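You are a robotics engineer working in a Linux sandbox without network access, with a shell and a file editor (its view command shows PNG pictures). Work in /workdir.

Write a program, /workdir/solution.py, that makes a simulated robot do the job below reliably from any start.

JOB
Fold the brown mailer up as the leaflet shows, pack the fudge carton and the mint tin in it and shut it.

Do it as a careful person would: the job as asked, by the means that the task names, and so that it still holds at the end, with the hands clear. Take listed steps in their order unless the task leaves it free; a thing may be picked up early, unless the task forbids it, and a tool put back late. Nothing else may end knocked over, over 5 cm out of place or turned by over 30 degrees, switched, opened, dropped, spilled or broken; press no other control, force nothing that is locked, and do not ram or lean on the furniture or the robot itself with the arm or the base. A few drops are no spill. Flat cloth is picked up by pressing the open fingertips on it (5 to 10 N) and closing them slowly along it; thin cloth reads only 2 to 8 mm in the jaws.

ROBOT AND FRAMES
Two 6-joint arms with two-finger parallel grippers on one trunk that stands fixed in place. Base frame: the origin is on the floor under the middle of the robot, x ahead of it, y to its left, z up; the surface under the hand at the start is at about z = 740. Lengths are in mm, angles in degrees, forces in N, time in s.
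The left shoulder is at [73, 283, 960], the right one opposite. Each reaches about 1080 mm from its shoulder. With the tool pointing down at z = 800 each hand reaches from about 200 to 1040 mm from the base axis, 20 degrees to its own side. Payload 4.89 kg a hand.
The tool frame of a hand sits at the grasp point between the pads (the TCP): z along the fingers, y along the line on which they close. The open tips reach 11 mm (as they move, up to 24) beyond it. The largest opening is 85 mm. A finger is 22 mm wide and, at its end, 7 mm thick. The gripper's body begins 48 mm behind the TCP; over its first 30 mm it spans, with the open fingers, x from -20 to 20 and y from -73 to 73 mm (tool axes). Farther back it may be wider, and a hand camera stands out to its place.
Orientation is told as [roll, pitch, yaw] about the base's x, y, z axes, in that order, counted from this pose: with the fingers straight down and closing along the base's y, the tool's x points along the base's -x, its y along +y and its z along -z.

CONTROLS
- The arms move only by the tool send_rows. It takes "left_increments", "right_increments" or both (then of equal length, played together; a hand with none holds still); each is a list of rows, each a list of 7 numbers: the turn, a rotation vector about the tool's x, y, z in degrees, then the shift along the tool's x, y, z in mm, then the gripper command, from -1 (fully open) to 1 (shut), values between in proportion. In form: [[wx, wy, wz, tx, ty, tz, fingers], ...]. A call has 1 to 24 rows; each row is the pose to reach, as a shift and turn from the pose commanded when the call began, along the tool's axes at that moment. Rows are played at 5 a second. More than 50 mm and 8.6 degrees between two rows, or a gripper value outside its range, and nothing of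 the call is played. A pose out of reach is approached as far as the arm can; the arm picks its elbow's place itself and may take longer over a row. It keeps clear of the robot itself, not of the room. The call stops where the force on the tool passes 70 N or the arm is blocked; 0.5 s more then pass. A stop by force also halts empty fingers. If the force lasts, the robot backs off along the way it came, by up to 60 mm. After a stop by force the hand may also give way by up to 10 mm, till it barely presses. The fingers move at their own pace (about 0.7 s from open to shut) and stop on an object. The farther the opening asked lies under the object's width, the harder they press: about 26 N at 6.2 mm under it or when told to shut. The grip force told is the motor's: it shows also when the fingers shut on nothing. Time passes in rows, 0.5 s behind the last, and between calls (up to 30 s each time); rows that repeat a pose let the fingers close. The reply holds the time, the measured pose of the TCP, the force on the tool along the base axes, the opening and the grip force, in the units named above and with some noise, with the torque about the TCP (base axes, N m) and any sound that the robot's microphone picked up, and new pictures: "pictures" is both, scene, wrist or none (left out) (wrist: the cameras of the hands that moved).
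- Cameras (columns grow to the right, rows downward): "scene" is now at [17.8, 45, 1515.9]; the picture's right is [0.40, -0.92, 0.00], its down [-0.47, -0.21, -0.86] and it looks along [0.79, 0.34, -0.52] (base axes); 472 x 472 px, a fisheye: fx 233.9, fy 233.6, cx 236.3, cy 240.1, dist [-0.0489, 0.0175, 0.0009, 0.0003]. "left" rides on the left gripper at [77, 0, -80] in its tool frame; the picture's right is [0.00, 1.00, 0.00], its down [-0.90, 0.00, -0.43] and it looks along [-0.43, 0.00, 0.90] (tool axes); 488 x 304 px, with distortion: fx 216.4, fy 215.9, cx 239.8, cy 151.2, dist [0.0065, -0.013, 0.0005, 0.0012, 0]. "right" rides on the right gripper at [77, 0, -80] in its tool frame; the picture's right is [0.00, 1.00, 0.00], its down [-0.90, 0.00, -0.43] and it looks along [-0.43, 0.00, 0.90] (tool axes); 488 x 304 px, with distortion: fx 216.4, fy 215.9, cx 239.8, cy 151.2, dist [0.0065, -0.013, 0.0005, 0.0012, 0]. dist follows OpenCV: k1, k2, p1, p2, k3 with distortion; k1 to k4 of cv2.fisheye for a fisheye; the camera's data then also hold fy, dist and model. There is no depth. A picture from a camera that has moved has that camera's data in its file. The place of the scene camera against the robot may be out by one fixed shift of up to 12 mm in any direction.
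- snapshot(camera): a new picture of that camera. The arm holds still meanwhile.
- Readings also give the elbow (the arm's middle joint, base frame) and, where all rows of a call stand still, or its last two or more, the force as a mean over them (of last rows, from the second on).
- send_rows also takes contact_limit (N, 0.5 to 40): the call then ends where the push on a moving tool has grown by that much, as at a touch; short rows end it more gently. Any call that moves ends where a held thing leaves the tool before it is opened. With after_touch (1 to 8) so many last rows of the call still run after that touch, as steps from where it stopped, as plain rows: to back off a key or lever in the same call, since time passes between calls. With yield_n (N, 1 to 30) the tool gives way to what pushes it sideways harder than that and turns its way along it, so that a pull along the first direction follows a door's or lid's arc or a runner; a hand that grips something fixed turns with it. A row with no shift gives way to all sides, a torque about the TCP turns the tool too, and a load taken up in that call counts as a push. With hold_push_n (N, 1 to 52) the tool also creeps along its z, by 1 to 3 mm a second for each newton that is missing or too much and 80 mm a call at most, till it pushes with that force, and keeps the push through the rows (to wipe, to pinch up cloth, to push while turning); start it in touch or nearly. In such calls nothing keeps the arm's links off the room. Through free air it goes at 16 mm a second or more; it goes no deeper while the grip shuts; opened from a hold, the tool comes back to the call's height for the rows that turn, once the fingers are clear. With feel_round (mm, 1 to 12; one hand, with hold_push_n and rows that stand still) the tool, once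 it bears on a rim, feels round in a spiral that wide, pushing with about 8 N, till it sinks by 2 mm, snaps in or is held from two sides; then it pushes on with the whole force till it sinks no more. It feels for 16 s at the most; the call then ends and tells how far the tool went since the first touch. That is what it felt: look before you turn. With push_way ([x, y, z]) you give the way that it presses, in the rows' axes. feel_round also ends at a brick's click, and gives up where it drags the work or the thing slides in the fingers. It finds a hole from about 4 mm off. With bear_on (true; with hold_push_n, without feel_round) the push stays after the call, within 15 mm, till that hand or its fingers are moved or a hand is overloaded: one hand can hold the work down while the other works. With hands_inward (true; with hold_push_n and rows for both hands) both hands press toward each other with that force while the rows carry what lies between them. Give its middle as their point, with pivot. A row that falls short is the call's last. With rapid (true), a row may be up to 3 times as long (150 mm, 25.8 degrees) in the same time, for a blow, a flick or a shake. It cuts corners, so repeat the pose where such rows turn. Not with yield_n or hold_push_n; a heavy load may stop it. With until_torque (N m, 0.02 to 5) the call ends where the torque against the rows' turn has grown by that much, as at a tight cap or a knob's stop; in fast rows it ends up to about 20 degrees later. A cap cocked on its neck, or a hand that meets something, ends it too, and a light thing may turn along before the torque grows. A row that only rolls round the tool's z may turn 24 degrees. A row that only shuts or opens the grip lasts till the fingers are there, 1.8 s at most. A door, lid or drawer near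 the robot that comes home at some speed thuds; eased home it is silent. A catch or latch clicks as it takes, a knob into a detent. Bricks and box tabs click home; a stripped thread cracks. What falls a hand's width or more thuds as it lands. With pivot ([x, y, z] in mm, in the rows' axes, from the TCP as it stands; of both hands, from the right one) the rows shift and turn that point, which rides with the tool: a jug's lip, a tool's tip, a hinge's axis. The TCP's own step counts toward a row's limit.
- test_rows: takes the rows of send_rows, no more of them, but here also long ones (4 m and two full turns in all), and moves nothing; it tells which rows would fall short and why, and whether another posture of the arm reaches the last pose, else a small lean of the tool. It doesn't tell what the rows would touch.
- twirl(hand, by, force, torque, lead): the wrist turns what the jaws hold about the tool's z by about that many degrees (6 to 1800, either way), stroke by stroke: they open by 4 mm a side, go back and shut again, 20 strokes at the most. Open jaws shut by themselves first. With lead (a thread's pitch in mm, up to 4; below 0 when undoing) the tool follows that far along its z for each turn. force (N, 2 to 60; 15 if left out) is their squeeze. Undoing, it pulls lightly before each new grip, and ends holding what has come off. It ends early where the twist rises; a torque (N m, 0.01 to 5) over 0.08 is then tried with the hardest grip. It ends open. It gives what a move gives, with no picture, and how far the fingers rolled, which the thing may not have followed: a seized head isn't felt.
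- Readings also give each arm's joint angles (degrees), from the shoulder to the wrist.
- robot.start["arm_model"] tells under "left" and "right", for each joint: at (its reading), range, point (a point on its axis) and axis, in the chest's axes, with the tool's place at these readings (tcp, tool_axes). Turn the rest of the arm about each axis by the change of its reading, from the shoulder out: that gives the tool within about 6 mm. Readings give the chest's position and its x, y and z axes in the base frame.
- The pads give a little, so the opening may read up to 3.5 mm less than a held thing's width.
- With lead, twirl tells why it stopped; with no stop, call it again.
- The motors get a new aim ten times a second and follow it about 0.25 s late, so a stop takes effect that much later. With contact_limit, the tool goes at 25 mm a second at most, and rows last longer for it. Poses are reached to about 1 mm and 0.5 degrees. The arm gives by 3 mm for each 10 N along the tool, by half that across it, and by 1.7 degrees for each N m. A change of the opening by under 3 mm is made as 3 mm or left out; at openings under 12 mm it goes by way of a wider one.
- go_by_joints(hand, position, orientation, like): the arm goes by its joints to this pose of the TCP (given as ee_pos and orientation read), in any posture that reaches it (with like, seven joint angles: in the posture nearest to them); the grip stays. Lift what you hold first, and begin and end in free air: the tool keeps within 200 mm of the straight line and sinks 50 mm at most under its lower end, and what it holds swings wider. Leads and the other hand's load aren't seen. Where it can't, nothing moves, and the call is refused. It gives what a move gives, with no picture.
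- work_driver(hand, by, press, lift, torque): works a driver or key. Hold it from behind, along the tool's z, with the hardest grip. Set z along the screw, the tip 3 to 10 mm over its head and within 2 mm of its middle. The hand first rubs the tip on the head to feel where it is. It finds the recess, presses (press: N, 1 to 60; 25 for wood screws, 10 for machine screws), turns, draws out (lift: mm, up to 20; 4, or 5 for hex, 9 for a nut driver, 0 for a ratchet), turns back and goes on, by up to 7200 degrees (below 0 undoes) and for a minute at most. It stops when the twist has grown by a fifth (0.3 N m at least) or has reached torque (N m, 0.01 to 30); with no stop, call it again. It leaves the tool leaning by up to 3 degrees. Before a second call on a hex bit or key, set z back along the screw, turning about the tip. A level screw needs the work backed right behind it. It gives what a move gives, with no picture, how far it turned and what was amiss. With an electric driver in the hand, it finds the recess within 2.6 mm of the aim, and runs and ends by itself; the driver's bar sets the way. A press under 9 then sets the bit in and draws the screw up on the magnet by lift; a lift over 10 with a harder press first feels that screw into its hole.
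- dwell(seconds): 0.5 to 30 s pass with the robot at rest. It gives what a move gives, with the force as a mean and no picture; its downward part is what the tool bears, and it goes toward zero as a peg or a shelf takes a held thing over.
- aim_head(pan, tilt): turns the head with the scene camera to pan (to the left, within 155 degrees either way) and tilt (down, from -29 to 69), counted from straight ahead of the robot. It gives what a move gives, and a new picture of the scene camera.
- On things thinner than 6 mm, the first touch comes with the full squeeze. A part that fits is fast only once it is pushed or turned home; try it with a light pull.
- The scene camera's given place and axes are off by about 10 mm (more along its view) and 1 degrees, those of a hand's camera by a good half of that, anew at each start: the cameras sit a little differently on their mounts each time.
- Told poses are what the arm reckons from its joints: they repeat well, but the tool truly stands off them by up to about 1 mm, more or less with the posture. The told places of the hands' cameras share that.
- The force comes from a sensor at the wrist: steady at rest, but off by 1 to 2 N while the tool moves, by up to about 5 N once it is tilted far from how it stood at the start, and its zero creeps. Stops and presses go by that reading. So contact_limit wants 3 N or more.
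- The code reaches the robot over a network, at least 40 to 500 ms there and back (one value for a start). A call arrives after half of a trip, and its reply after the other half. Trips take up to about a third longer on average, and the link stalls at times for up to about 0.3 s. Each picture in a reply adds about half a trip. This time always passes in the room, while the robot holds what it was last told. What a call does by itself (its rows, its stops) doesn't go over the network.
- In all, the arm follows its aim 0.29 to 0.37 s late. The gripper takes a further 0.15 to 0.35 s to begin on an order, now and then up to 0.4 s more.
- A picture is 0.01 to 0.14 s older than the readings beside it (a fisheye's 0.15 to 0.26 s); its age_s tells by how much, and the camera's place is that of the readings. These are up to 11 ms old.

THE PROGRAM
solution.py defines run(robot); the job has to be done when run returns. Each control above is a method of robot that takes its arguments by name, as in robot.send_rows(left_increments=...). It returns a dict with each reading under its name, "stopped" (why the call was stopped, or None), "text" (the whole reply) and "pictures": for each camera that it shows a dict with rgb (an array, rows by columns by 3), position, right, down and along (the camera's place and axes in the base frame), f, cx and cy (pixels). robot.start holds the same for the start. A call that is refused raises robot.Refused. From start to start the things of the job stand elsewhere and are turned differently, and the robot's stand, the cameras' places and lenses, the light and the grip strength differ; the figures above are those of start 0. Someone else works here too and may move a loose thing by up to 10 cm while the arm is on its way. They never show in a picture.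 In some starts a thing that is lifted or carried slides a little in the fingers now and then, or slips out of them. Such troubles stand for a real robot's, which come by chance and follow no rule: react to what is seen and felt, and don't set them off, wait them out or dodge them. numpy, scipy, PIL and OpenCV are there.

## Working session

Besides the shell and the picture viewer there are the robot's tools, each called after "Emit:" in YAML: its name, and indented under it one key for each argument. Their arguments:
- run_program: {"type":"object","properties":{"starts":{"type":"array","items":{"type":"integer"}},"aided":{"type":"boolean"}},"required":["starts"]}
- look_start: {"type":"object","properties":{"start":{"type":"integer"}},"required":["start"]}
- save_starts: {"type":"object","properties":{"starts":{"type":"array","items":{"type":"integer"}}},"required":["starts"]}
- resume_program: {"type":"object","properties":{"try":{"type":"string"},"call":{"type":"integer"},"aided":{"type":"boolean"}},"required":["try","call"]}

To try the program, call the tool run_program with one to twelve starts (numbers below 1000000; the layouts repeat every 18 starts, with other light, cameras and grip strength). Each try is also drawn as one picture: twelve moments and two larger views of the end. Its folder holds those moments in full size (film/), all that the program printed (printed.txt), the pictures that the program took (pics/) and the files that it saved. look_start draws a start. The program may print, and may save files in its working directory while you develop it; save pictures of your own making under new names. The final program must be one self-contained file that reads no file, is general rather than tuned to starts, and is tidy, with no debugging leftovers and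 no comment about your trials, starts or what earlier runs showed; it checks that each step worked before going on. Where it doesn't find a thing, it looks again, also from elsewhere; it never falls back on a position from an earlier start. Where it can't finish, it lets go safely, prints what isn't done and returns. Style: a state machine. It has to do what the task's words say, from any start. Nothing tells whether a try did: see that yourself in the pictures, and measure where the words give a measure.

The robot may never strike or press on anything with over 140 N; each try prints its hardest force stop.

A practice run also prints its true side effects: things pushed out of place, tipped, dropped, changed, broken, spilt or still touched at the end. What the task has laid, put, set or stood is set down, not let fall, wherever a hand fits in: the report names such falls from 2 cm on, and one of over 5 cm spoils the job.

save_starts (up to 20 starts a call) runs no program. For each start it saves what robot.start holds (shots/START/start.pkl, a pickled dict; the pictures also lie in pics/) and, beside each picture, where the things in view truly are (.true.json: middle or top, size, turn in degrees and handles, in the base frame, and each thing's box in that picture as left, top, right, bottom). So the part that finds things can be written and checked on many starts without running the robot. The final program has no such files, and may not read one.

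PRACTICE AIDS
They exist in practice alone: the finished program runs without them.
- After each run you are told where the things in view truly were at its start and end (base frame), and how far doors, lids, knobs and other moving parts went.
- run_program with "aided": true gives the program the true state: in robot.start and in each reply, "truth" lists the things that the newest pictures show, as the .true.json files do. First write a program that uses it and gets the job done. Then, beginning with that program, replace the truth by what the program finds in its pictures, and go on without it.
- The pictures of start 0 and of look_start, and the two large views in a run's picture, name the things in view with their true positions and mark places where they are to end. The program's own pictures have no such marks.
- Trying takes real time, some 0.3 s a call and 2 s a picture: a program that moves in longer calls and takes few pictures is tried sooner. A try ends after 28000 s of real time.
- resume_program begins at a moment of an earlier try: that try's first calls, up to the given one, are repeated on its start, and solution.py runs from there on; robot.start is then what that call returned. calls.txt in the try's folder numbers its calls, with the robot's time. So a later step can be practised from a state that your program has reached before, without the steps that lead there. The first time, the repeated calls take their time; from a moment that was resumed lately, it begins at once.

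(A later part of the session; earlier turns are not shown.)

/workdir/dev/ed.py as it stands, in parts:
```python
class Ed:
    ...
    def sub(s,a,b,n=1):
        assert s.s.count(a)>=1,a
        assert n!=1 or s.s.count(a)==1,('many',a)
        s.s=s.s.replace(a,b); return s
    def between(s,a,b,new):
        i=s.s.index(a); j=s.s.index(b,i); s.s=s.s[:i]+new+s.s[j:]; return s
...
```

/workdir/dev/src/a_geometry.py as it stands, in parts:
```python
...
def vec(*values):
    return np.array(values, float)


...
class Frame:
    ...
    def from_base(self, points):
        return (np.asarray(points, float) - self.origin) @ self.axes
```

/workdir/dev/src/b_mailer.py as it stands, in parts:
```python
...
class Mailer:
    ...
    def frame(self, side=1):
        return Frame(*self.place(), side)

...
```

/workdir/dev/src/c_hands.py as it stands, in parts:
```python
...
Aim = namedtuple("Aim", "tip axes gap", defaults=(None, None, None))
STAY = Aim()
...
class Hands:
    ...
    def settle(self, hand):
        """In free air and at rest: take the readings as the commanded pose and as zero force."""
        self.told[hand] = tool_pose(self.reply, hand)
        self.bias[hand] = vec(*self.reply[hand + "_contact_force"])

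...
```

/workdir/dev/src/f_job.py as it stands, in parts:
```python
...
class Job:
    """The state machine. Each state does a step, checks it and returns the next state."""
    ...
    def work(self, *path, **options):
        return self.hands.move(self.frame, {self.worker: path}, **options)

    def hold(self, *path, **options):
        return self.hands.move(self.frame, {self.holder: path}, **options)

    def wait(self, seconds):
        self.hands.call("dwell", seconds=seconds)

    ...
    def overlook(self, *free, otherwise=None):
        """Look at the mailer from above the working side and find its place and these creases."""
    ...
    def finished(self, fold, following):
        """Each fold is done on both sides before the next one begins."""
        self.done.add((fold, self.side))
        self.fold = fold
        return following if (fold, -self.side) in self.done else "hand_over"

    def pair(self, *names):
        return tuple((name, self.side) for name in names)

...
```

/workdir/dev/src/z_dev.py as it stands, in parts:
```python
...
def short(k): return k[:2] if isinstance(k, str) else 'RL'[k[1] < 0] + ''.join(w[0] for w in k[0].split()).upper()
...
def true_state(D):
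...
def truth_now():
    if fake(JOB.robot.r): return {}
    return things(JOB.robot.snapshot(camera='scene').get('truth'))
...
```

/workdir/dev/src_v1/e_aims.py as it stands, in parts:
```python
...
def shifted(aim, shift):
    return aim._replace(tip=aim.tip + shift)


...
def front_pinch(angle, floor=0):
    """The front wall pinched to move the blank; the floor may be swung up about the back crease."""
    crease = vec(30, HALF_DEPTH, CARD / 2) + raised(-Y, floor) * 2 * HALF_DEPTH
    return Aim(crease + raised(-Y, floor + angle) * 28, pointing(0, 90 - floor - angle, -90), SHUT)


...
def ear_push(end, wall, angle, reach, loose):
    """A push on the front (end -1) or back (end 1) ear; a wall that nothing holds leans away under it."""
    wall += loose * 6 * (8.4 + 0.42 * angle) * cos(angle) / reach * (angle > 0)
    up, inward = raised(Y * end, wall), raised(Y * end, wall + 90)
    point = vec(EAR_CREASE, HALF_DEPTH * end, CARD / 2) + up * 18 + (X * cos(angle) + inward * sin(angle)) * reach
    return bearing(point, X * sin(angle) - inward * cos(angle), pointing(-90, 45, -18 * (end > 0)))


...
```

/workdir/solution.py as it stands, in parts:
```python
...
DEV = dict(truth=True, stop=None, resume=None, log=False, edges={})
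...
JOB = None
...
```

View /tmp/a.png

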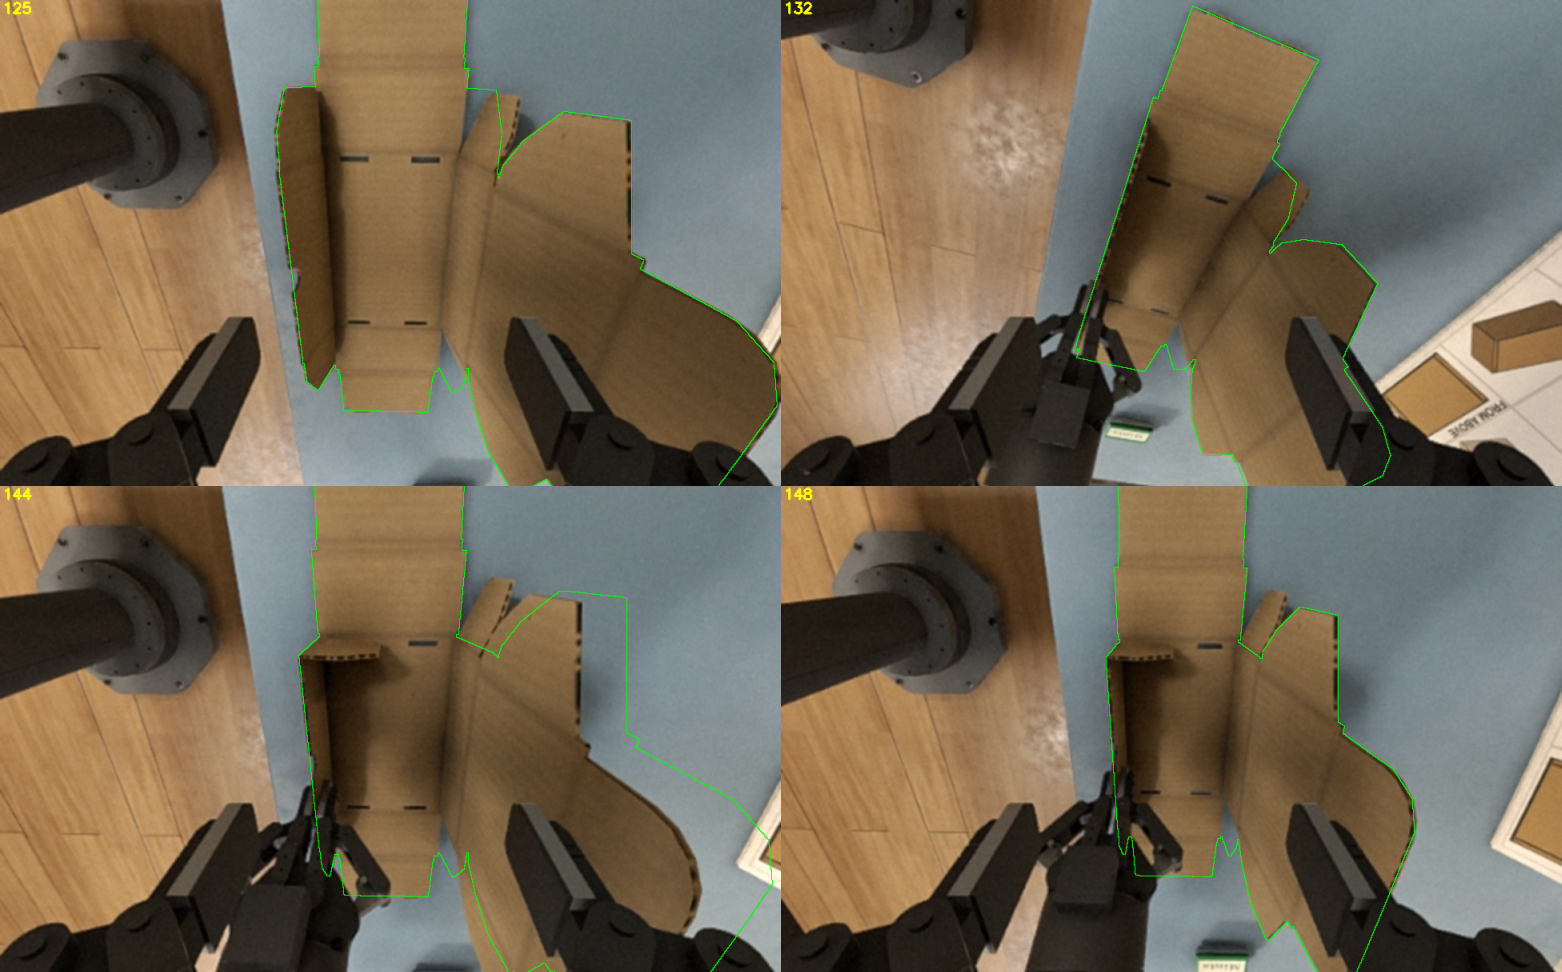

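```bash
cd /workdir; cat runs/049_start5/printed.txt | cut -c1-220 | head -80; cat dev/p1.py dev/p2.py; grep -n "inner_wall\|outer_wall\|hand_over" runs/048_start[346]/fits.txt | cut -c1-230
```

```text
inner_wall-@163   H[165] True L[146.8  -0.1  92.2] e[-0.2 -0.1  0.2] F[3.4 2.  1.1] g85.2 R[-34.9 -56.1  29.1] e[ 0.2 -0.2 -0.3] F[ 0.4 -0.2  0. ] g2.8
     fr=87 LO=50 LR=39 LI=19 LFE=92 LBE=89 [-0.2 -1.4]
  H[167] True L[67.  -0.2 90.6] e[ 0.6 -0.2  0.5] F[1.6 0.4 0.1] g85.2 R[-35.  -56.1  29.1] e[ 0.1 -0.2 -0.3] F[-1.3 -0.7 -0.3] g2.8
     fr=87 LO=89 LR=39 LI=19 LFE=92 LBE=89 [-0.2 -1.4]
  H[169] True L[75.8 -0.4 77.1] e[ 0.4 -0.4  0.3] F[ 0.6 -0.1  0.6] g52.0 R[-34.9 -56.2  28.9] e[ 0.2 -0.2 -0.4] F[-1.   0.  -0.4] g2.8
     fr=87 ba=77 LO=89 LR=39 LI=19 LFE=92 LBE=93 [-0.2 -1.4]
  H[171] True L[67.3  0.2 66.3] e[0.3 0.2 0.7] F[-1.7 -1.6 -0.6] g48.8 R[-34.9 -56.2  28.9] e[ 0.2 -0.3 -0.4] F[-0.7 -0.2  0.2] g2.8
     fr=87 LO=90 LR=52 LI=24 LFE=92 LBE=94 [-0.2 -1.4]
  H[173] True L[63.5 -0.  44.8] e[-0.1 -0.   1.8] F[-3.5 -1.5  0.5] g52.0 R[-34.8 -56.2  28.6] e[ 0.3 -0.3 -0.7] F[ 0.2  0.1 -0.8] g2.8
     fr=87 ba=77 LO=90 LR=67 LI=48 LFE=92 LBE=98 [-0.2 -1.4]
  H[175] True L[72.2 -0.2 20.4] e[0. 0. 0.] F[-3.8 -1.5 -0.5] g36.8 R[-34.5 -56.1  29. ] e[0. 0. 0.] F[ 0.4 -0.5 -0.1] g2.8
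     fr=87 ba=77 LO=89 LR=56 LI=94 LFE=92 LBE=90 [-0.2 -1.4]
  H[177] True L[79.5  0.1 14.7] e[-1.1  0.1  2.7] F[-5.4 -3.4  6.2] g20.8 R[-34.8 -56.1  28.2] e[-0.3  0.  -0.8] F[ 0.   0.  -2.8] g2.8
     fr=88 ba=78 LO=89 LR=55 LI=111 LFE=91 LBE=89 [-0.2 -1.4]
  H[179] True L[83.7 -0.3 13.2] e[-1.1 -0.3  1.2] F[-6.8 -2.9  2.1] g14.8 R[-33.7 -56.   28.9] e[ 0.8  0.1 -0.1] F[ 2.7 -0.  -1.6] g2.8
     fr=87 ba=79 LO=90 LR=52 LI=121 LFE=90 LBE=90 [ 1.8 -1.4]
  H[181] True L[84.6 33.4 24.9] e[-0.2 -0.6 -0.1] F[-5.3 -3.   1. ] g14.0 R[-34.4 -55.7  29.4] e[0.1 0.4 0.4] F[2.7 0.9 0.5] g3.2
     fr=86 ba=80 LO=90 LR=54 LI=121 LFE=90 LBE=90 [ 0.8 -0.4]
  H[183] True L[83.9 32.5 14.8] e[-0.9 -1.5 13.8] F[-4.2 -5.  31.4] g13.6 R[-34.2 -56.2  28. ] e[ 0.3 -0.1 -0.9] F[ 1.6  1.1 -4.4] g3.2
     fr=88 ba=81 LO=90 LR=66 LI=109 LFE=90 LBE=90 [ 0.8 -1.4]
  H[185] True L[85.4 32.5 14.2] e[ 0.6 -1.5 13.2] F[-2.3 -4.5 32.4] g9.6 R[-34.3 -56.9  28.4] e[ 0.2 -0.7 -0.5] F[ 2.3 -1.2 -3.1] g2.8
     fr=88 ba=82 LO=90 LR=70 LI=110 LFE=90 LBE=90 [-0.2 -1.4]
  H[187] True L[85.3 32.5 14.9] e[ 0.5 -1.5 13.9] F[-3.5 -1.   3.3] g14.0 R[-34.7 -56.2  28.3] e[-0.1 -0.1 -0.6] F[-0.3 -0.5 -2.3] g2.8
     fr=88 ba=82 LO=90 LR=68 LI=110 LFE=90 LBE=90 [-0.2 -1.4]
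  H[189] True L[85.2 32.5 14.8] e[ 0.4 -1.5 13.8] F[-3.3 -1.1  3.6] g9.6 R[-34.7 -56.2  28.2] e[-0.2 -0.1 -0.7] F[-0.4 -0.5 -3. ] g2.8
     fr=88 ba=82 LO=90 LR=68 LI=112 LFE=90 LBE=90 [-0.2 -1.4]
  H[191] True L[85.2 32.3 14.8] e[ 0.4 -1.7 13.8] F[-3.5 -1.2  3.6] g13.6 R[-34.6 -56.4  28.2] e[-0.1 -0.2 -0.7] F[-0.1 -0.5 -2.6] g2.8
     fr=88 ba=82 LO=90 LR=68 LI=109 LFE=90 LBE=90 [-0.2 -1.4]
  H[193] True L[85.2 32.3 14.6] e[ 0.4 -1.7 13.6] F[-3.3 -1.2  3.3] g9.6 R[-34.7 -56.4  28.2] e[-0.1 -0.2 -0.7] F[-0.6 -0.7 -2.8] g2.8
     fr=88 ba=82 LO=90 LR=69 LI=111 LFE=90 LBE=90 [-0.2 -1.4]
  H[195] True L[83.7 32.6 12.7] e[-1.1 -1.4 11.7] F[-5.  -2.9 29.1] g19.6 R[-34.5 -56.4  28.1] e[-0.  -0.3 -0.8] F[ 0.3  1.2 -4. ] g2.8
     fr=88 ba=83 LO=90 LR=84 LI=97 LFE=90 LBE=90 [-0.2 -1.4]
  H[197] True L[83.5 32.8 12.5] e[-1.3 -1.2 11.5] F[-4.4 -4.6 27.9] g25.6 R[-34.6 -56.3  28.2] e[-0.1 -0.2 -0.7] F[ 0.5  1.5 -3.8] g2.8
     fr=88 ba=88 LO=90 LR=90 LI=90 LFE=90 LBE=90 [-0.2 -1.4]
  H[199] True L[ 84.4 -30.7  77.1] e[-0.4 -0.4 -0.5] F[-3.6 -1.9 -0.4] g25.6 R[-34.5 -56.3  28.7] e[ 0.  -0.2 -0.3] F[ 0.1 -0.2 -1.1] g2.8
     fr=90 ba=88 LO=90 LR=89 LI=91 LFE=90 LBE=90 [-0.2 -1.4]
Not done: the step 'inner_wall' and those after it (stop).
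END call 200 t 490.0
     fr=90 ba=88 LO=90 LR=89 LI=91 LFE=90 LBE=90 [-0.2 -1.4]

def show(tag='', D=None):
    D = truth_now(); S = true_state(D); s = JOB.side
    print('    ', *['%s=%.0f' % (short(k), S[k]) for k in ('front', 'back', ('outer', s), ('ridge', s), ('inner', s), ('front ear', s), ('back ear', s)) if k in S], 'x' in S and JOB.frame.from_base((S['x'], S['y'], 740))[:2])
_work = Job.work
def work(self, *path, **k):
    if self.now == 'inner_wall' and k.get('step') == 4 and len(path) == 10:
        for part in (path[:2], path[2:4], path[4:6], path[6:8], path[8:]): _work(self, *part, **k)
    else: _work(self, *path, **k)
Job.work = work
def overlook(self, *a): raise Trouble('stop')
Job.overlook = overlook
Job.let_go_safely = lambda s: None

def show(tag='', D=None):
    D = truth_now(); S = true_state(D); s = JOB.side
    print('    ', *['%s=%.0f' % (short(k), S[k]) for k in ('front', 'back', 'lid') if k in S], 'x' in S and JOB.frame.from_base((S['x'], S['y'], 740))[:2])
_ov = Job.inner_wall
def inner_wall(self):
    show(); r = _ov(self); show()
    return None if r == 'hand_over' else r
Job.inner_wall = inner_wall
runs/048_start3/fits.txt:17:[113] pinch hand_over 3.0
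runs/048_start3/fits.txt:18:[116] hand_over True 0.000 117 x=662.1(-0.9) y=3.9(-0.1) ya=-89.0(+0.4) ba=68.6(-0.4) li=-4.6(+0.8) | fr=88 RFE=93 RBE=95
runs/048_start3/fits.txt:24:[141] wait outer_wall F[-0.5 -0.7  2.5]
runs/048_start3/fits.txt:25:[146] outer_wall True 0.000 193 x=662.6(-0.4) y=3.2(-0.8) ya=-88.8(+0.6) ba=79.6(+0.1) li=-5.5(-0.0) LO=48.5 LR=43.8 | fr=88 RFE=93 RBE=95 LFE=93 LI=14
runs/048_start3/fits.txt:26:[148] pinch hand_over 3.3
runs/048_start3/fits.txt:27:[151] hand_over True 0.000 147 x=660.9(-0.1) y=5.1(+0.1) ya=-88.2(+0.6) ba=77.9(-0.6) li=-4.4(+1.1) | fr=88 LFE=93 LO=48 LI=14 LR=44 LBE=89 RFE=93 RBE=95
runs/048_start3/fits.txt:28:[158] wait outer_wall F[-0.4 -0.8  3.1]
runs/048_start3/fits.txt:29:[163] outer_wall True 0.000 190 x=659.8(-0.2) y=7.3(+0.3) ya=-87.8(+0.5) ba=77.0(-0.8) li=-4.5(+1.0) RO=48.2 RR=44.3 | fr=88 LFE=92 LO=48 LI=14 LR=44 LBE=89 RFE=93 RI=17
runs/048_start3/fits.txt:30:[181] inner_wall True 0.000 103 x=659.3(-0.7) y=6.8(-0.2) ya=-87.2(+0.5) li=-5.6(-0.2) RO=88.9 | fr=90 LFE=92 LO=48 LBE=89 LI=14 LR=44 ba=88 RFE=90 RI=90
runs/048_start3/fits.txt:31:[183] pinch hand_over 3.3
runs/048_start3/fits.txt:32:[186] hand_over True 0.000 172 x=659.0(-1.0) y=6.9(-0.1) ya=-87.1(+0.0) ba=88.8(+0.8) li=-4.6(+0.8) | fr=90 RFE=90 RI=90 RR=89 RO=90 RBE=90 LI=14 LFE=92
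runs/048_start3/fits.txt:33:[199] inner_wall True 0.001 120 x=661.6(-1.4) y=6.5(-0.5) ya=-88.1(-0.1) li=-1.6(+3.8) LO=89.7 | fr=90 RFE=90 RI=90 RR=89 RO=90 RBE=90 ba=89 LFE=90 LI=86
runs/048_start4/fits.txt:23:[149] pinch hand_over 2.8
runs/048_start4/fits.txt:24:[152] hand_over True 0.000 123 x=720.6(-1.4) y=-1.7(+0.3) ya=-89.2(+0.2) ba=67.9(-1.0) li=-3.4(+1.1) | fr=87 LFE=94 LBE=95
runs/048_start4/fits.txt:30:[177] wait outer_wall F[-0.3  0.   2.4]
runs/048_start4/fits.txt:31:[182] outer_wall True 0.000 193 x=719.9(-1.1) y=-0.7(+0.3) ya=-89.1(+0.3) ba=78.4(-0.3) li=-5.2(-0.7) RO=47.8 RR=44.1 | fr=87 LFE=94 LBE=95 RFE=92 RI=13
runs/048_start4/fits.txt:32:[184] pinch hand_over 2.8
runs/048_start4/fits.txt:33:[187] hand_over True 0.000 152 x=719.1(-0.9) y=-1.3(-0.3) ya=-88.6(+0.2) ba=76.4(-1.3) li=-4.2(+0.3) | fr=87 RFE=92 RO=49 RI=13 RR=44 RBE=88 LFE=94 LBE=95
runs/048_start4/fits.txt:34:[194] wait outer_wall F[-0.4 -0.3  2.8]
runs/048_start4/fits.txt:35:[199] outer_wall True 0.000 184 x=719.4(-0.6) y=-1.5(-0.5) ya=-88.2(+0.3) ba=76.8(-0.6) li=-4.9(-0.4) LO=49.2 LR=42.7 | fr=87 RFE=92 RO=48 RI=13 RR=44 RBE=88 LFE=94 LI=19
runs/048_start4/fits.txt:36:[217] inner_wall True 0.001 112 x=717.8(-2.2) y=-1.8(-0.8) ya=-88.7(+0.2) li=-4.7(-0.2) LO=89.2 | fr=90 RFE=92 RO=48 RBE=88 RI=13 RR=44 ba=88 LFE=90 LI=93
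runs/048_start4/fits.txt:37:[219] pinch hand_over 3.2
runs/048_start4/fits.txt:38:[222] hand_over True 0.000 159 x=715.3(-1.7) y=-1.0(+1.0) ya=-88.7(+0.2) ba=88.6(+0.6) li=-3.8(+0.7) | fr=90 LFE=90 LI=93 LR=86 LO=90 LBE=90 RI=13 RFE=92
runs/048_start4/fits.txt:39:[234] inner_wall True 0.001 111 x=714.9(-2.1) y=-0.8(+0.2) ya=-88.6(+0.2) li=-2.0(+2.4) RO=89.8 | fr=90 LFE=90 LI=93 LR=86 LO=90 LBE=90 ba=89 RFE=90 RI=87
runs/048_start6/fits.txt:14:[99] pinch hand_over 2.9
runs/048_start6/fits.txt:15:[102] hand_over True 0.000 114 x=670.2(-0.8) y=-2.3(+0.7) ya=-92.4(-0.9) ba=68.8(-0.8) li=-4.4(+0.9) | fr=87 LFE=92 LBE=96
runs/048_start6/fits.txt:21:[127] wait outer_wall F[-0.1 -0.2  2.1]
runs/048_start6/fits.txt:22:[132] outer_wall True 0.000 191 x=668.6(-0.4) y=-2.6(+0.4) ya=-93.7(-0.9) ba=80.4(-0.5) li=-5.4(-0.2) RO=48.3 RR=43.0 | fr=87 LFE=92 LBE=96 RFE=92 RI=13
runs/048_start6/fits.txt:23:[134] pinch hand_over 3.1
runs/048_start6/fits.txt:24:[137] hand_over True 0.000 141 x=668.8(-0.2) y=-3.9(+0.1) ya=-94.2(-0.7) ba=78.8(-0.8) li=-4.6(+0.6) | fr=87 RFE=92 RO=49 RI=13 RR=44 RBE=89 LFE=92 LBE=96
runs/048_start6/fits.txt:25:[144] wait outer_wall F[-1.  -0.1  3.1]
runs/048_start6/fits.txt:26:[149] outer_wall True 0.000 181 x=670.1(+0.1) y=-5.0(+0.0) ya=-94.9(-0.4) ba=77.4(-0.3) li=-5.0(+0.2) LO=50.0 LR=43.3 | fr=87 RFE=92 RO=49 RI=13 RR=44 RBE=89 LI=17 LFE=92
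runs/048_start6/fits.txt:27:[167] inner_wall True 0.001 111 x=669.1(-0.9) y=-5.1(-0.1) ya=-95.3(-0.8) li=-4.7(+0.5) LO=89.5 | fr=90 RFE=92 RO=49 RBE=89 RI=13 RR=44 ba=88 LFE=90 LI=91
runs/048_start6/fits.txt:28:[169] pinch hand_over 3.1
runs/048_start6/fits.txt:29:[172] hand_over True 0.000 167 x=667.3(-0.7) y=-4.8(+1.2) ya=-95.8(-0.6) ba=88.3(+0.3) li=-4.4(+0.8) | fr=90 LFE=90 LI=91 LR=88 LO=90 LBE=90 RI=13 RFE=92
runs/048_start6/fits.txt:30:[186] inner_wall True 0.000 113 x=669.3(-2.7) y=-6.4(-0.4) ya=-95.2(-0.6) li=-3.7(+1.5) RO=90.5 | fr=89 LFE=90 LI=91 LR=88 LO=90 LBE=90 ba=89 RFE=90 RI=90
```

```bash
cd /workdir; ls runs/048_start5/state_* runs/048_start4/state_*; cat runs/048_start5/printed.txt | cut -c1-250 | head -30
```

```text
runs/048_start4/state_000.pkl
runs/048_start4/state_002.pkl
runs/048_start4/state_024.pkl
runs/048_start4/state_036.pkl
runs/048_start4/state_050.pkl
runs/048_start4/state_053.pkl
runs/048_start4/state_058.pkl
runs/048_start4/state_061.pkl
runs/048_start4/state_066.pkl
runs/048_start4/state_069.pkl
runs/048_start4/state_074.pkl
runs/048_start4/state_077.pkl
runs/048_start4/state_090.pkl
runs/048_start4/state_093.pkl
runs/048_start4/state_105.pkl
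runs/048_start4/state_120.pkl
runs/048_start4/state_126.pkl
runs/048_start4/state_135.pkl
runs/048_start4/state_147.pkl
runs/048_start4/state_152.pkl
runs/048_start4/state_164.pkl
runs/048_start4/state_170.pkl
runs/048_start4/state_182.pkl
runs/048_start4/state_187.pkl
runs/048_start4/state_199.pkl
runs/048_start4/state_217.pkl
runs/048_start4/state_222.pkl
runs/048_start4/state_234.pkl
runs/048_start4/state_235.pkl
runs/048_start4/state_250.pkl
runs/048_start4/state_253.pkl
runs/048_start4/state_262.pkl
runs/048_start4/state_266.pkl
runs/048_start4/state_281.pkl
runs/048_start4/state_285.pkl
runs/048_start4/state_291.pkl
runs/048_start4/state_297.pkl
runs/048_start4/state_306.pkl
runs/048_start4/state_312.pkl
runs/048_start4/state_318.pkl
runs/048_start4/state_325.pkl
runs/048_start4/state_335.pkl
runs/048_start5/state_000.pkl
runs/048_start5/state_002.pkl
runs/048_start5/state_024.pkl
runs/048_start5/state_038.pkl
runs/048_start5/state_041.pkl
runs/048_start5/state_046.pkl
runs/048_start5/state_049.pkl
runs/048_start5/state_054.pkl
runs/048_start5/state_057.pkl
runs/048_start5/state_069.pkl
runs/048_start5/state_084.pkl
runs/048_start5/state_090.pkl
runs/048_start5/state_099.pkl
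runs/048_start5/state_111.pkl
runs/048_start5/state_116.pkl
runs/048_start5/state_128.pkl
runs/048_start5/state_134.pkl
runs/048_start5/state_146.pkl
runs/048_start5/state_151.pkl
runs/048_start5/state_163.pkl
runs/048_start5/state_184.pkl
runs/048_start5/state_191.pkl
runs/048_start5/state_206.pkl
runs/048_start5/state_207.pkl
runs/048_start5/state_226.pkl
runs/048_start5/state_229.pkl
runs/048_start5/state_238.pkl
runs/048_start5/state_241.pkl
runs/048_start5/state_250.pkl
runs/048_start5/state_253.pkl
runs/048_start5/state_262.pkl
runs/048_start5/state_265.pkl
runs/048_start5/state_274.pkl
runs/048_start5/state_277.pkl
runs/048_start5/state_286.pkl
runs/048_start5/state_289.pkl
runs/048_start5/state_298.pkl
survey+@0   survey [-8.  0.  0.] [ 513.   40. -565.  680.]
calibrate+@2   calibrate True [1.1 0.4 0. ]
clear_table+@24   item[26] m True 0.002 moved [ 30.1 -17.3] in box [ 235.7 -185.1] (array([0.2, 0.2]), -0.7, 0)
clear_table+@38 line_up+@38 drag-@41 line_up-@46 drag-@49 line_up-@54 front_wall-@57 back_wall-@69 turn_to_front-@84 take_hold-@90 ears-@99 hand_over-@111 ears+@116 straighten+@128 outer_wall+@134 hand_over+@146 outer_wall-@151 inner_wall-@163   fit[
  fit[184] True 0.010 102 x=644(+17.3) y=-0(+0.7) ya=-91(-0.6) fr=70(-15.7) ba=96(+15.6) li=-22(-16.4) fl=0 RFE=92(+0.9) RBE=91(+3.1) RO=17(-31.9) RR=45(+0.8) RI=14(-0.2) RW=-2(-2.4) LFE=90(+0.4) LBE=90(+1.9) LO=104 LR=117 LI=97(+26.5) LW=2
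hand_over-@184   fit[189] False 0.157 74 x=644(+0.3) y=-0(+2.7) ya=-91(+0.6) ba=96(+16.8) li=-22(-16.4)
  fit[191] True 0.002 114 x=655(+11.2) y=1(+3.8) ya=-95(-3.9) fr=81(-5.8) ba=95(+16.0) li=-23(-17.5) fl=-1 RFE=91(+0.5) RBE=91(+3.1) RO=45 RR=53 RI=12(-2.4) RW=-36 LFE=90(+0.4) LBE=90(+1.9) LO=74(+24.1) LR=116(+75.5) LI=97(+26.5) LW=2(+1.8)
inner_wall+@191   fit[204] False 0.138 30 x=655(+10.2) y=1(+1.8) ya=-95(-4.5) li=-23(-17.6) RO=90
  fit[206] True 0.002 99 x=653(+7.5) y=-0(+0.8) ya=-95(-4.5) fr=85(-3.4) ba=100(+12.2) li=-15(-9.7) fl=-1 RFE=89(-0.2) RBE=87 RO=92 RR=88(-1.5) RI=92(+2.2) RW=-34 LFE=90(+0.4) LBE=90(+1.9) LO=72(+22.0) LR=116(+75.5) LI=97(+26.6) LW=4(+3.8)
let_go+@206 pack+@207   fit[210] False 0.032 60 x=653(+7.5) y=-0(+0.8) ya=-95(-5.0) li=-15(-9.6)
  fit[212] False 0.047 130 x=653(+7.5) y=-0(+0.8) ya=-95(-5.0) fr=85(-3.4) ba=100(+12.1) li=-15(-9.6) fl=-1(-0.6) RFE=89 RBE=87 RO=92 RR=88(-1.5) RI=92 RW=-34(-33.7) LFE=90(+0.4) LBE=90(+1.9) LO=72(+22.1) LR=116(+75.6) LI=97(+26.7) LW=4(+3.8)
  fit[214] True 0.017 124 x=651(+6.2) y=1(+2.1) ya=-94(-3.5) fr=82(-6.0) ba=99(+10.8) li=-17(-11.4) fl=-2(-0.9) RFE=89 RBE=87 RO=87 RR=88(-1.5) RI=92 RW=-17(-16.6) LFE=90(+0.2) LBE=90(+1.9) LO=77(+26.8) LR=118(+77.2) LI=98(+27.9) LW=3(+3.1)
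  item[216] f True 0.001 moved [14.4 30.7] in box [427.8  30.8] (array([1.4, 0.2]), -0.1, 0)
check_item-@226   fit[228] True 0.024 84 x=657(+4.5) y=1(+2.1) ya=-95(-2.8) li=-20(-13.2)
slide-@229 check_item-@238   fit[240] True 0.022 90 x=661(+5.6) y=0(+2.2) ya=-95(-2.9) li=-18(-11.8)
  item[241] f True 0.002 moved [34.1 -3.1] in box [-1.  26.1] (array([-0.5, -3.1]), -0.4, 0)
slide-@241 check_item-@250   fit[252] True 0.024 93 x=664(+6.7) y=-0(+1.9) ya=-96(-2.6) li=-18(-11.5)
  item[253] f True 0.002 moved [ 3.1 -1. ] in box [-1.2 26.2] (array([-0.4, -3.1]), -0.6, 0)
slide-@253 check_item-@262   fit[264] True 0.025 93 x=665(+6.5) y=-0(+1.8) ya=-97(-2.6) li=-17(-11.2)
  item[265] f True 0.002 moved [1.4 0. ] in box [-0.9 25.8] (array([ 0. , -3.1]), -0.2, 0)
slide-@265 check_item-@274   fit[276] True 0.028 94 x=667(+6.9) y=-0(+1.6) ya=-97(-2.8) li=-17(-10.9)
slide-@277 check_item-@286   fit[288] True 0.024 92 x=669(+6.7) y=-1(+1.3) ya=-98(-2.7) li=-17(-11.1)
slide-@289 check_item-@298   fit[300] True 0.024 97 x=670(+6.4) y=-1(+1.7) ya=-98(-2.7) li=-17(-11.0)
  item[301] f True 0.002 moved [ 1.5 -1.4] in box [-1.8 25.8] (array([-0.4, -3.8]), -0.2, 0)
Not done: the step 'slide' and those after it (it was tried 6 times).
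END call 302 t 746.5
  T[303] end d[-2.7 -6. ] 2.7 t0 li=-6 LI=70 LR=41 LBE=88 LFE=89 LO=50 ba=88 fr=88 RR=91 f[-2.1 25.6 12. ] 2
```

```bash
cd /workdir; cat dev/src/[a-f]_*.py > /tmp/cur.py; diff <(sed '/DEV OVERLAY/,$d' runs/048_start5/solution.py) /tmp/cur.py; cat dev/ed.py; cat dev/lk.py
```

```text
133d132
< CREASES = tuple(name for name in PANELS if name != "floor")
640,641c639,641
<     def fit_mailer(self, views, box, free):
<         """Fit these parts of the mailer's state. False, with the state kept, if the views don't bear it out."""
---
>     def fit_mailer(self, views, box, free, otherwise=None, tolerance=0.02):
>         """Fit these parts of the mailer's state, starting from the belief or from what it may be otherwise.
>         False, with the state kept, if the views don't bear it out."""
643,650c643,657
<         for steps in ((), (24, 10, 4)):
<             climb(sights, unknowns_of(box, free), steps)
<             edges = refine(sights, unknowns_of(box, free), (14, 10, 8, 6, 4, 3, 2, 2))
<             self.edges, self.sights, self.misfit = edges, sights, max(sight.misfit() for sight in sights)  #DEV
<             if edges > 60 and max(sight.misfit() for sight in sights) < 0.03:
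<                 return True
<             box.state.update(before)
<         return False
---
>         creases, place = [key for key in free if key not in PLACE], [key for key in free if key in PLACE]
>         best, least = None, tolerance
>         self.edges, self.sights, self.misfit = 0, sights, 9  #DEV
>         for searched in ([], creases, place):
>             for guess in [{}] + [otherwise] * bool(otherwise):
>                 if least > 0.006:
>                     box.state.update({**before, **guess})
>                     climb(sights, unknowns_of(box, searched), (24, 10, 4))
>                     edges = refine(sights, unknowns_of(box, free), (14, 10, 8, 6, 4, 3, 2, 2))
>                     misfit = max(sight.misfit() for sight in sights)
>                     if misfit < self.misfit: self.edges, self.misfit = edges, misfit  #DEV
>                     if edges > 50 and misfit < least:
>                         best, least = dict(box.state), misfit
>         box.state.update(best or before)
>         return best is not None
820,821c827,829
< OUTLOOKS = (Aim((60, 0, 190), pointing(0), OPEN), Aim((130, -40, 210), pointing(-20, 12, -20), OPEN),
<             Aim((90, -30, 260), pointing(0), OPEN))
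---
> OUTLOOKS = ((Aim((60, 0, 190), pointing(0), OPEN), 0.015),       # where to look from, and the misfit allowed
>             (Aim((130, -40, 210), pointing(-20, 12, -20), OPEN), 0.03),
>             (Aim((70, -10, 230), pointing(0), OPEN), 0.08))
919c927
<     def overlook(self, *free):
---
>     def overlook(self, *free, otherwise=None):
921c929
<         for aim in OUTLOOKS:
---
>         for aim, tolerance in OUTLOOKS:
924c932
<             if self.eyes.fit_mailer(self.views(self.worker), self.box, PLACE + free):
---
>             if self.eyes.fit_mailer(self.views(self.worker), self.box, PLACE + free, otherwise, tolerance):
926d933
<             free = CREASES
1077c1084
<         self.hold(*(front_pinch(*at) for at in ((38, 40), (50, 20), (58, 0))), STAY, step=14, turn=5)
---
>         self.hold(*(front_pinch(*at) for at in ((36, 40), (40, 20), (40, 0))), STAY, step=14, turn=5)
1081,1083c1088,1090
<         self.work(*(back_push(angle) for angle in (70, 90, 105, 120, 135, 152)), step=8, turn=5)
<         self.wait(8)
<         self.work(*(back_push(angle) for angle in (135, 120, 105, 90, 75)), Aim((20, 200, 45)), step=10, turn=5)
---
>         self.work(*(back_push(angle) for angle in (70, 90, 105, 120, 135, 150, 167)), step=8, turn=5)
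>         self.wait(10)
>         self.work(*(back_push(angle) for angle in (150, 135, 120, 105, 90, 75)), Aim((20, 200, 45)), step=10, turn=5)
1086c1093
<         self.box.state.update(back=88, lid=-15)
---
>         self.box.state.update(back=82, lid=-6)
1091c1098
<         self.hold(front_pinch(70), front_pinch(84))
---
>         self.hold(*(front_pinch(angle) for angle in (55, 70, 84)))
1148c1155
<         wall, goal = self.box["back"], 89 + 4 * self.tries["straighten", self.side]
---
>         wall = self.box["back"]
1150,1151c1157,1158
<             self.work(back_ear_pinch((wall + goal) / 2), back_ear_pinch(goal), STAY, step=5, turn=3)
<             self.box["back"] = 81
---
>             self.work(back_ear_pinch((wall + 93) / 2), back_ear_pinch(93), STAY, step=5, turn=3)
>             self.box["back"] = 86
1154c1161
<         return "outer_wall" if self.box["back"] > 75 else "straighten"
---
>         return "outer_wall" if self.box["back"] > 78 else "straighten"
1191,1193c1198,1200
<         self.box.state.update(zip(self.pair("outer", "ridge", "inner", "front ear", "back ear"), (90, 88, 92, 90, 90)))
<         self.box["back"] = 89
<         self.overlook("lid", *self.pair("outer"))
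---
>         parts = ("back", *self.pair("outer", "ridge", "inner", "front ear", "back ear"))
>         self.box.state.update(zip(parts, (89, 90, 88, 92, 90, 90)))
>         self.overlook("lid", *self.pair("outer"), otherwise=dict(zip(parts, (84, 50, 41, 70))))
1207c1214
<         for gap in (4, 14, 4, 14, 4, 20):
---
>         for gap in (4, 22) * 3:
1209c1216
<                 self.work(Aim(gap=gap), STAY, STAY, STAY)
---
>                 self.work(Aim(gap=gap), *[STAY] * 5)
1468,1469d1474
< 
< 
class Ed:
    def __init__(s,n): s.p='/workdir/dev/src/'+{'a':'a_geometry','b':'b_mailer','c':'c_hands','d':'d_eyes','e':'e_aims','f':'f_job','z':'z_dev'}[n]+'.py'; s.s=open(s.p).read()
    def sub(s,a,b,n=1):
        assert s.s.count(a)>=1,a
        assert n!=1 or s.s.count(a)==1,('many',a)
        s.s=s.s.replace(a,b); return s
    def between(s,a,b,new):
        i=s.s.index(a); j=s.s.index(b,i); s.s=s.s[:i]+new+s.s[j:]; return s
    def __enter__(s): return s
    def __exit__(s,t,*a):
        if t is None: open(s.p,'w').write(s.s)
import glob,pickle,numpy as np,cv2
def looks(run):
    return [pickle.load(open(f,'rb')) for f in sorted(glob.glob(f'/workdir/runs/{run}/look_*.pkl'))]
def mont(ims,cols,out='/tmp/a.png',sc=1):
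    ims=[cv2.resize(i,None,fx=sc,fy=sc,interpolation=cv2.INTER_AREA if sc<1 else cv2.INTER_CUBIC) for i in ims]
    h=max(i.shape[0] for i in ims); w=max(i.shape[1] for i in ims); W=np.zeros((h*((len(ims)+cols-1)//cols),w*cols,3),np.uint8)
    for k,i in enumerate(ims): W[h*(k//cols):h*(k//cols)+i.shape[0],w*(k%cols):w*(k%cols)+i.shape[1]]=i
    cv2.imwrite(out,W[:,:,::-1])
def label(im,t):
    im=np.ascontiguousarray(im).astype(np.uint8).copy(); cv2.putText(im,t,(3,16),0,0.6,(255,255,0),2); return im
def load():
    src=''.join(open(f).read() for f in sorted(glob.glob('/workdir/dev/src/[a-f]_*.py')))
    z=open('/workdir/dev/src/z_dev.py').read(); z=z[:z.index('class Spy')]
    G={}; exec(compile(src+z,'src','exec'),G); return G
def overlay(sight,t='',ev=False,sc=2):
    im=sight.view.rgb.copy()
    if ev: im=im*.6+100*np.dstack([sight.inside,0*sight.inside,sight.outside])
    im=cv2.resize(im.astype(np.uint8),None,fx=sc,fy=sc,interpolation=cv2.INTER_CUBIC)
    m=np.zeros(im.shape[:2],np.uint8)
    for s in sight.projected(): cv2.fillConvexPoly(m,cv2.convexHull(np.round(((s.reshape(-1,2)+.5)*sc-.5)*16).astype(np.int32)),1,shift=4)
    im[(m>0)&(cv2.erode(m,np.ones((3,3)))==0)]=(0,255,0)
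    return label(im,t)
RUNS=['039_start0','042_start16','042_start9','042_start15','045_start2','045_start7']
EDGE={0:512,16:612,9:412,15:612,2:562,7:462}
def eyes_for(G,run,mounts=True):
    e=G['Eyes'](); e.table=G['Table'](EDGE[int(run.split('start')[1])%18]+5,-620,620)
    if mounts: e.mounts=pickle.load(open('/workdir/dev/mounts.pkl','rb'))[run]
    return e
```

```bash
cd /workdir/dev; cat > /tmp/e.py <<'EOF'
from ed import Ed
with Ed('f') as e:
    e.sub("((36, 40), (40, 20), (40, 0))","((38, 40), (50, 20), (58, 0))")
    e.sub("(70, 90, 105, 120, 135, 150, 167)), step=8, turn=5)\n        self.wait(10)","(70, 90, 105, 120, 135, 152)), step=8, turn=5)\n        self.wait(8)")
    e.sub("(150, 135, 120, 105, 90, 75)","(135, 120, 105, 90, 75)")
    e.sub("back=82, lid=-6","back=74, lid=-5")
    e.sub("self.hold(*(front_pinch(angle) for angle in (55, 70, 84)))","self.hold(front_pinch(70), front_pinch(84))")
    e.sub('self.box["back"] = 86','self.box["back"] = 80')
    e.sub('self.box["back"] > 78 else','self.box["back"] > 75 else')
    e.sub("def overlook(self, *free, otherwise=None):","def overlook(self, *free, otherwise=()):")
    e.sub("otherwise=dict(zip(parts, (84, 50, 41, 70)))","otherwise=[dict(zip(parts, (80, 50, 41, 70)))]")
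    e.between('''    def ears(self):''','''    def straighten''','''    def ears(self):
        ears = self.pair("front ear", "back ear")
        for ear, end, wall in zip(ears, (-1, 1), ("front", "back")):
            if self.box[ear] < 72:
                self.fold_ear(end, self.box[wall] - 3 * (end > 0), min(self.box[ear], 0))
                self.box[ear] = 92
        self.overlook("back", "lid", *ears, otherwise=[dict.fromkeys(missed, 0) for missed in (ears[:1], ears[1:], ears)])
        if min(self.box[ear] for ear in ears) < 72:
            return "ears"
        return self.finished("ears", "straighten")

    def fold_ear(self, end, wall, start):
        """Sweep an ear nearly flat on its wall, so that it springs back to a right angle."""
        def push(angle, reach):
            return ear_push(end, wall, angle, reach, end > 0)

        first = push(start - 22, 38)
        self.work(shifted(first, vec(70, 0, 120)), shifted(first, vec(45, 0, 60)), STAY)
        self.hands.settle(self.worker)
        self.work(shifted(first, vec(30, 0, 5)), first, step=25)
        course = ((0, 38), (20, 38), (40, 38), (60, 38), (80, 36), (100, 32), (120, 32), (135, 34))
        self.work(*(push(*at) for at in course), push(157, 36), step=10)
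        self.wait(5)
        self.work(*(push(*at) for at in course[:2:-1]), Aim((150, end * 10, 70)), step=15)

''')
with Ed('d') as e:
    e.sub("otherwise=None, tolerance","otherwise=(), tolerance")
    e.sub("for guess in [{}] + [otherwise] * bool(otherwise):","for guess in ({}, *otherwise):")
EOF
python3 /tmp/e.py 2>&1 || PYTHONPATH=. python3 /tmp/e.py
cat > p3.py <<'EOF'

def show(tag='', D=None):
    D = truth_now(); S = true_state(D); s = JOB.side
    print('    ', *['%s=%.0f' % (short(k), S[k]) for k in ('front', 'back', ('outer', s), ('ridge', s), ('inner', s), ('front ear', s), ('back ear', s)) if k in S], 'x' in S and JOB.frame.from_base((S['x'], S['y'], 740))[:2])
_seat = Job.seat_tabs
def seat(self):
    if self.tries['inner_wall', self.side] <= SKIP: return
    DEV['trace'] = ('inner_wall',); _seat(self); DEV['trace'] = ()
Job.seat_tabs = seat
_ov = Job.inner_wall
def inner_wall(self):
    show(); r = _ov(self); show()
    return None if r == 'hand_over' else r
Job.inner_wall = inner_wall
SKIP = 1
EOF
./bd truth=False resume=048_start5:163 patch=p3.py log=True
```

```text
Traceback (most recent call last):
  File "/tmp/e.py", line 1, in <module>
    from ed import Ed
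ModuleNotFoundError: No module named 'ed'
resume /workdir/runs/048_start5/state_163.pkl ('inner_wall', 163)
```

Emit:
resume_program:
  try: "048_start5"
  call: 163
  aided: true

```text
start 5: the program ran to its end; ended at 512 s after 33 calls; force stops 0; side effects: gran mailer front is still touched; picture: runs/051_start5/film.png
truly, at the start (base frame, mm): brown mailer middle [763.0, 45.0, 741.0], turned -23.0 degrees; fudge carton middle [707.0, 426.0, 749.0], turned 66.0 degrees; brown mailer inside top [765.0, 49.0, 743.0], turned -23.0 degrees; mint tin middle [909.0, -217.0, 749.0], turned -103.0 degrees; brown mailer left lid wing middle [737.0, 236.0, 741.0], turned to 0.0 degrees (shut 90.0, open 0.0); brown mailer left inner wall middle [595.0, 116.0, 741.0], turned to 0.0 degrees (shut 90.0, open 0.0); brown mailer left back ear middle [695.0, 163.0, 741.0], turned to 0.0 degrees (shut 90.0, open 0.0); brown mailer left wall top middle [624.0, 104.0, 741.0], turned to 0.0 degrees (shut 90.0, open 0.0); brown mailer left outer wall middle [655.0, 91.0, 741.0], turned to -0.0 degrees (shut 90.0, open 0.0)
truly, at the end (base frame, mm): brown mailer middle [625.0, -2.0, 744.0], turned -90.0 degrees; fudge carton middle [707.0, 426.0, 749.0], turned 66.0 degrees; brown mailer inside top [629.0, -2.0, 746.0], turned -90.0 degrees; mint tin middle [692.0, -386.0, 749.0], turned -180.0 degrees; brown mailer front wall middle [570.0, -2.0, 772.0], turned to 89.6 degrees (shut 90.0, open 0.0); brown mailer right front ear middle [593.0, -86.0, 772.0], turned to 90.8 degrees (shut 90.0, open 0.0); brown mailer right outer wall middle [624.0, -110.0, 767.0], turned to 49.1 degrees (shut 90.0, open 0.0); brown mailer tuck flap middle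 [693.0, -1.0, 934.0], turned to -0.6 degrees (shut 90.0, open 0.0); brown mailer right back ear middle [655.0, -87.0, 775.0], turned to 88.4 degrees (shut 90.0, open 0.0); brown mailer right inner wall middle [622.0, -119.0, 824.0], turned to 14.5 degrees (shut 90.0, open 0.0); brown mailer right wall top middle [623.0, -128.0, 793.0], turned to 43.7 degrees (shut 90.0, open 0.0); brown mailer left lid wing middle [685.0, 97.0, 857.0], turned to 0.2 degrees (shut 90.0, open 0.0); brown mailer lid middle [685.0, -1.0, 857.0], turned to -5.2 degrees (shut 90.0, open 0.0); brown mailer back wall middle [679.0, -2.0, 775.0], turned to 88.0 degrees (shut 90.0, open 0.0); brown mailer left front ear middle [594.0, 83.0, 771.0], turned to 89.5 degrees (shut 90.0, open 0.0); brown mailer left wall top middle [624.0, 84.0, 803.0], turned to 89.5 degrees (shut 90.0, open 0.0)
truly, parts that move: brown mailer left lid wing turns from 90 (shut) to 0 (open) degrees: 0 at the start, 0 to 0.2 on the way, 0.2 at the end; brown mailer left inner wall turns from 90 (shut) to 0 (open) degrees: 0 at the start, 0 to 120.7 on the way, 89.9 at the end; brown mailer left back ear turns from 90 (shut) to 0 (open) degrees: 0 at the start, 0 to 96.4 on the way, 89.5 at the end; brown mailer left wall top turns from 90 (shut) to 0 (open) degrees: 0 at the start, 0 to 90.7 on the way, 89.5 at the end; brown mailer left outer wall turns from 90 (shut) to 0 (open) degrees: -0 at the start, -0 to 90.5 on the way, 89.5 at the end; brown mailer front wall turns from 90 (shut) to 0 (open) degrees: 86.8 at the start, 86.7 to 89.6 on the way, 89.6 at the end; brown mailer right front ear turns from 90 (shut) to 0 (open) degrees: 90.8 at the start, 90.8 to 90.8 on the way, 90.8 at the end; brown mailer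 right outer wall turns from 90 (shut) to 0 (open) degrees: 49.2 at the start, 49.1 to 49.2 on the way, 49.1 at the end
inner_wall-@163      fr=87 ba=77 LI=19 LFE=92 [-0.2 -1.4]
  fit[174] True 0.000 150 x=626(+1.3) y=-2(-0.3) ya=-90(-0.2) li=-7(-1.9) LO=52
     fr=87 ba=79 LI=69 LFE=90 [ 0.3 -1.3]
inner_wall-@175      fr=87 ba=79 LI=69 LFE=90 [ 0.3 -1.3]
  H[183] True L[84.9 33.5 24.9] e[ 0.1 -0.5 -0.1] F[-5.3 -2.7  0.4] g14.4 R[-34.3 -56.3  29.2] e[ 0.2 -0.4 -0.2] F[ 1.6 -0.2 -0.4] g2.8
     fr=87 ba=80 LO=90 LR=55 LI=119 LFE=90 LBE=90 [ 0.3 -1.3]
  H[185] True L[84.3 32.5 14.1] e[-0.5 -1.5 13.1] F[-4.4 -5.9 31.4] g14.4 R[-34.5 -56.4  28.2] e[-0.  -0.5 -1.2] F[ 0.9  1.8 -5. ] g2.8
     fr=88 ba=82 LO=90 LR=69 LI=107 LFE=90 LBE=90 [ 0.3 -1.3]
  H[187] True L[85.2 32.7 13.8] e[ 0.4 -1.3 12.8] F[-2.9 -6.  30. ] g9.6 R[-34.3 -56.7  28.7] e[ 0.3 -0.8 -0.7] F[ 2.   0.4 -3.3] g2.8
     fr=88 ba=82 LO=90 LR=72 LI=108 LFE=90 LBE=90 [ 0.3 -1.3]
  H[189] True L[84.1 33.3 12.8] e[-0.7 -0.7 11.8] F[-4.4 -4.8 28.8] g22.4 R[-34.7 -56.4  28.7] e[-0.1 -0.5 -0.7] F[ 0.4  1.4 -3.1] g2.8
     fr=88 ba=84 LO=90 LR=87 LI=94 LFE=90 LBE=90 [-0.7 -1.3]
  fit[194] True 0.001 119 x=625(-0.1) y=-2(+0.3) ya=-91(-0.6) li=-5(+0.3) LO=90(+0.7)
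     fr=90 ba=88 LR=90 LFE=90 [-0.2  0.1]
END call 195 t 510.9
     fr=90 ba=88 LR=90 LFE=90 [-0.2  0.1]
```

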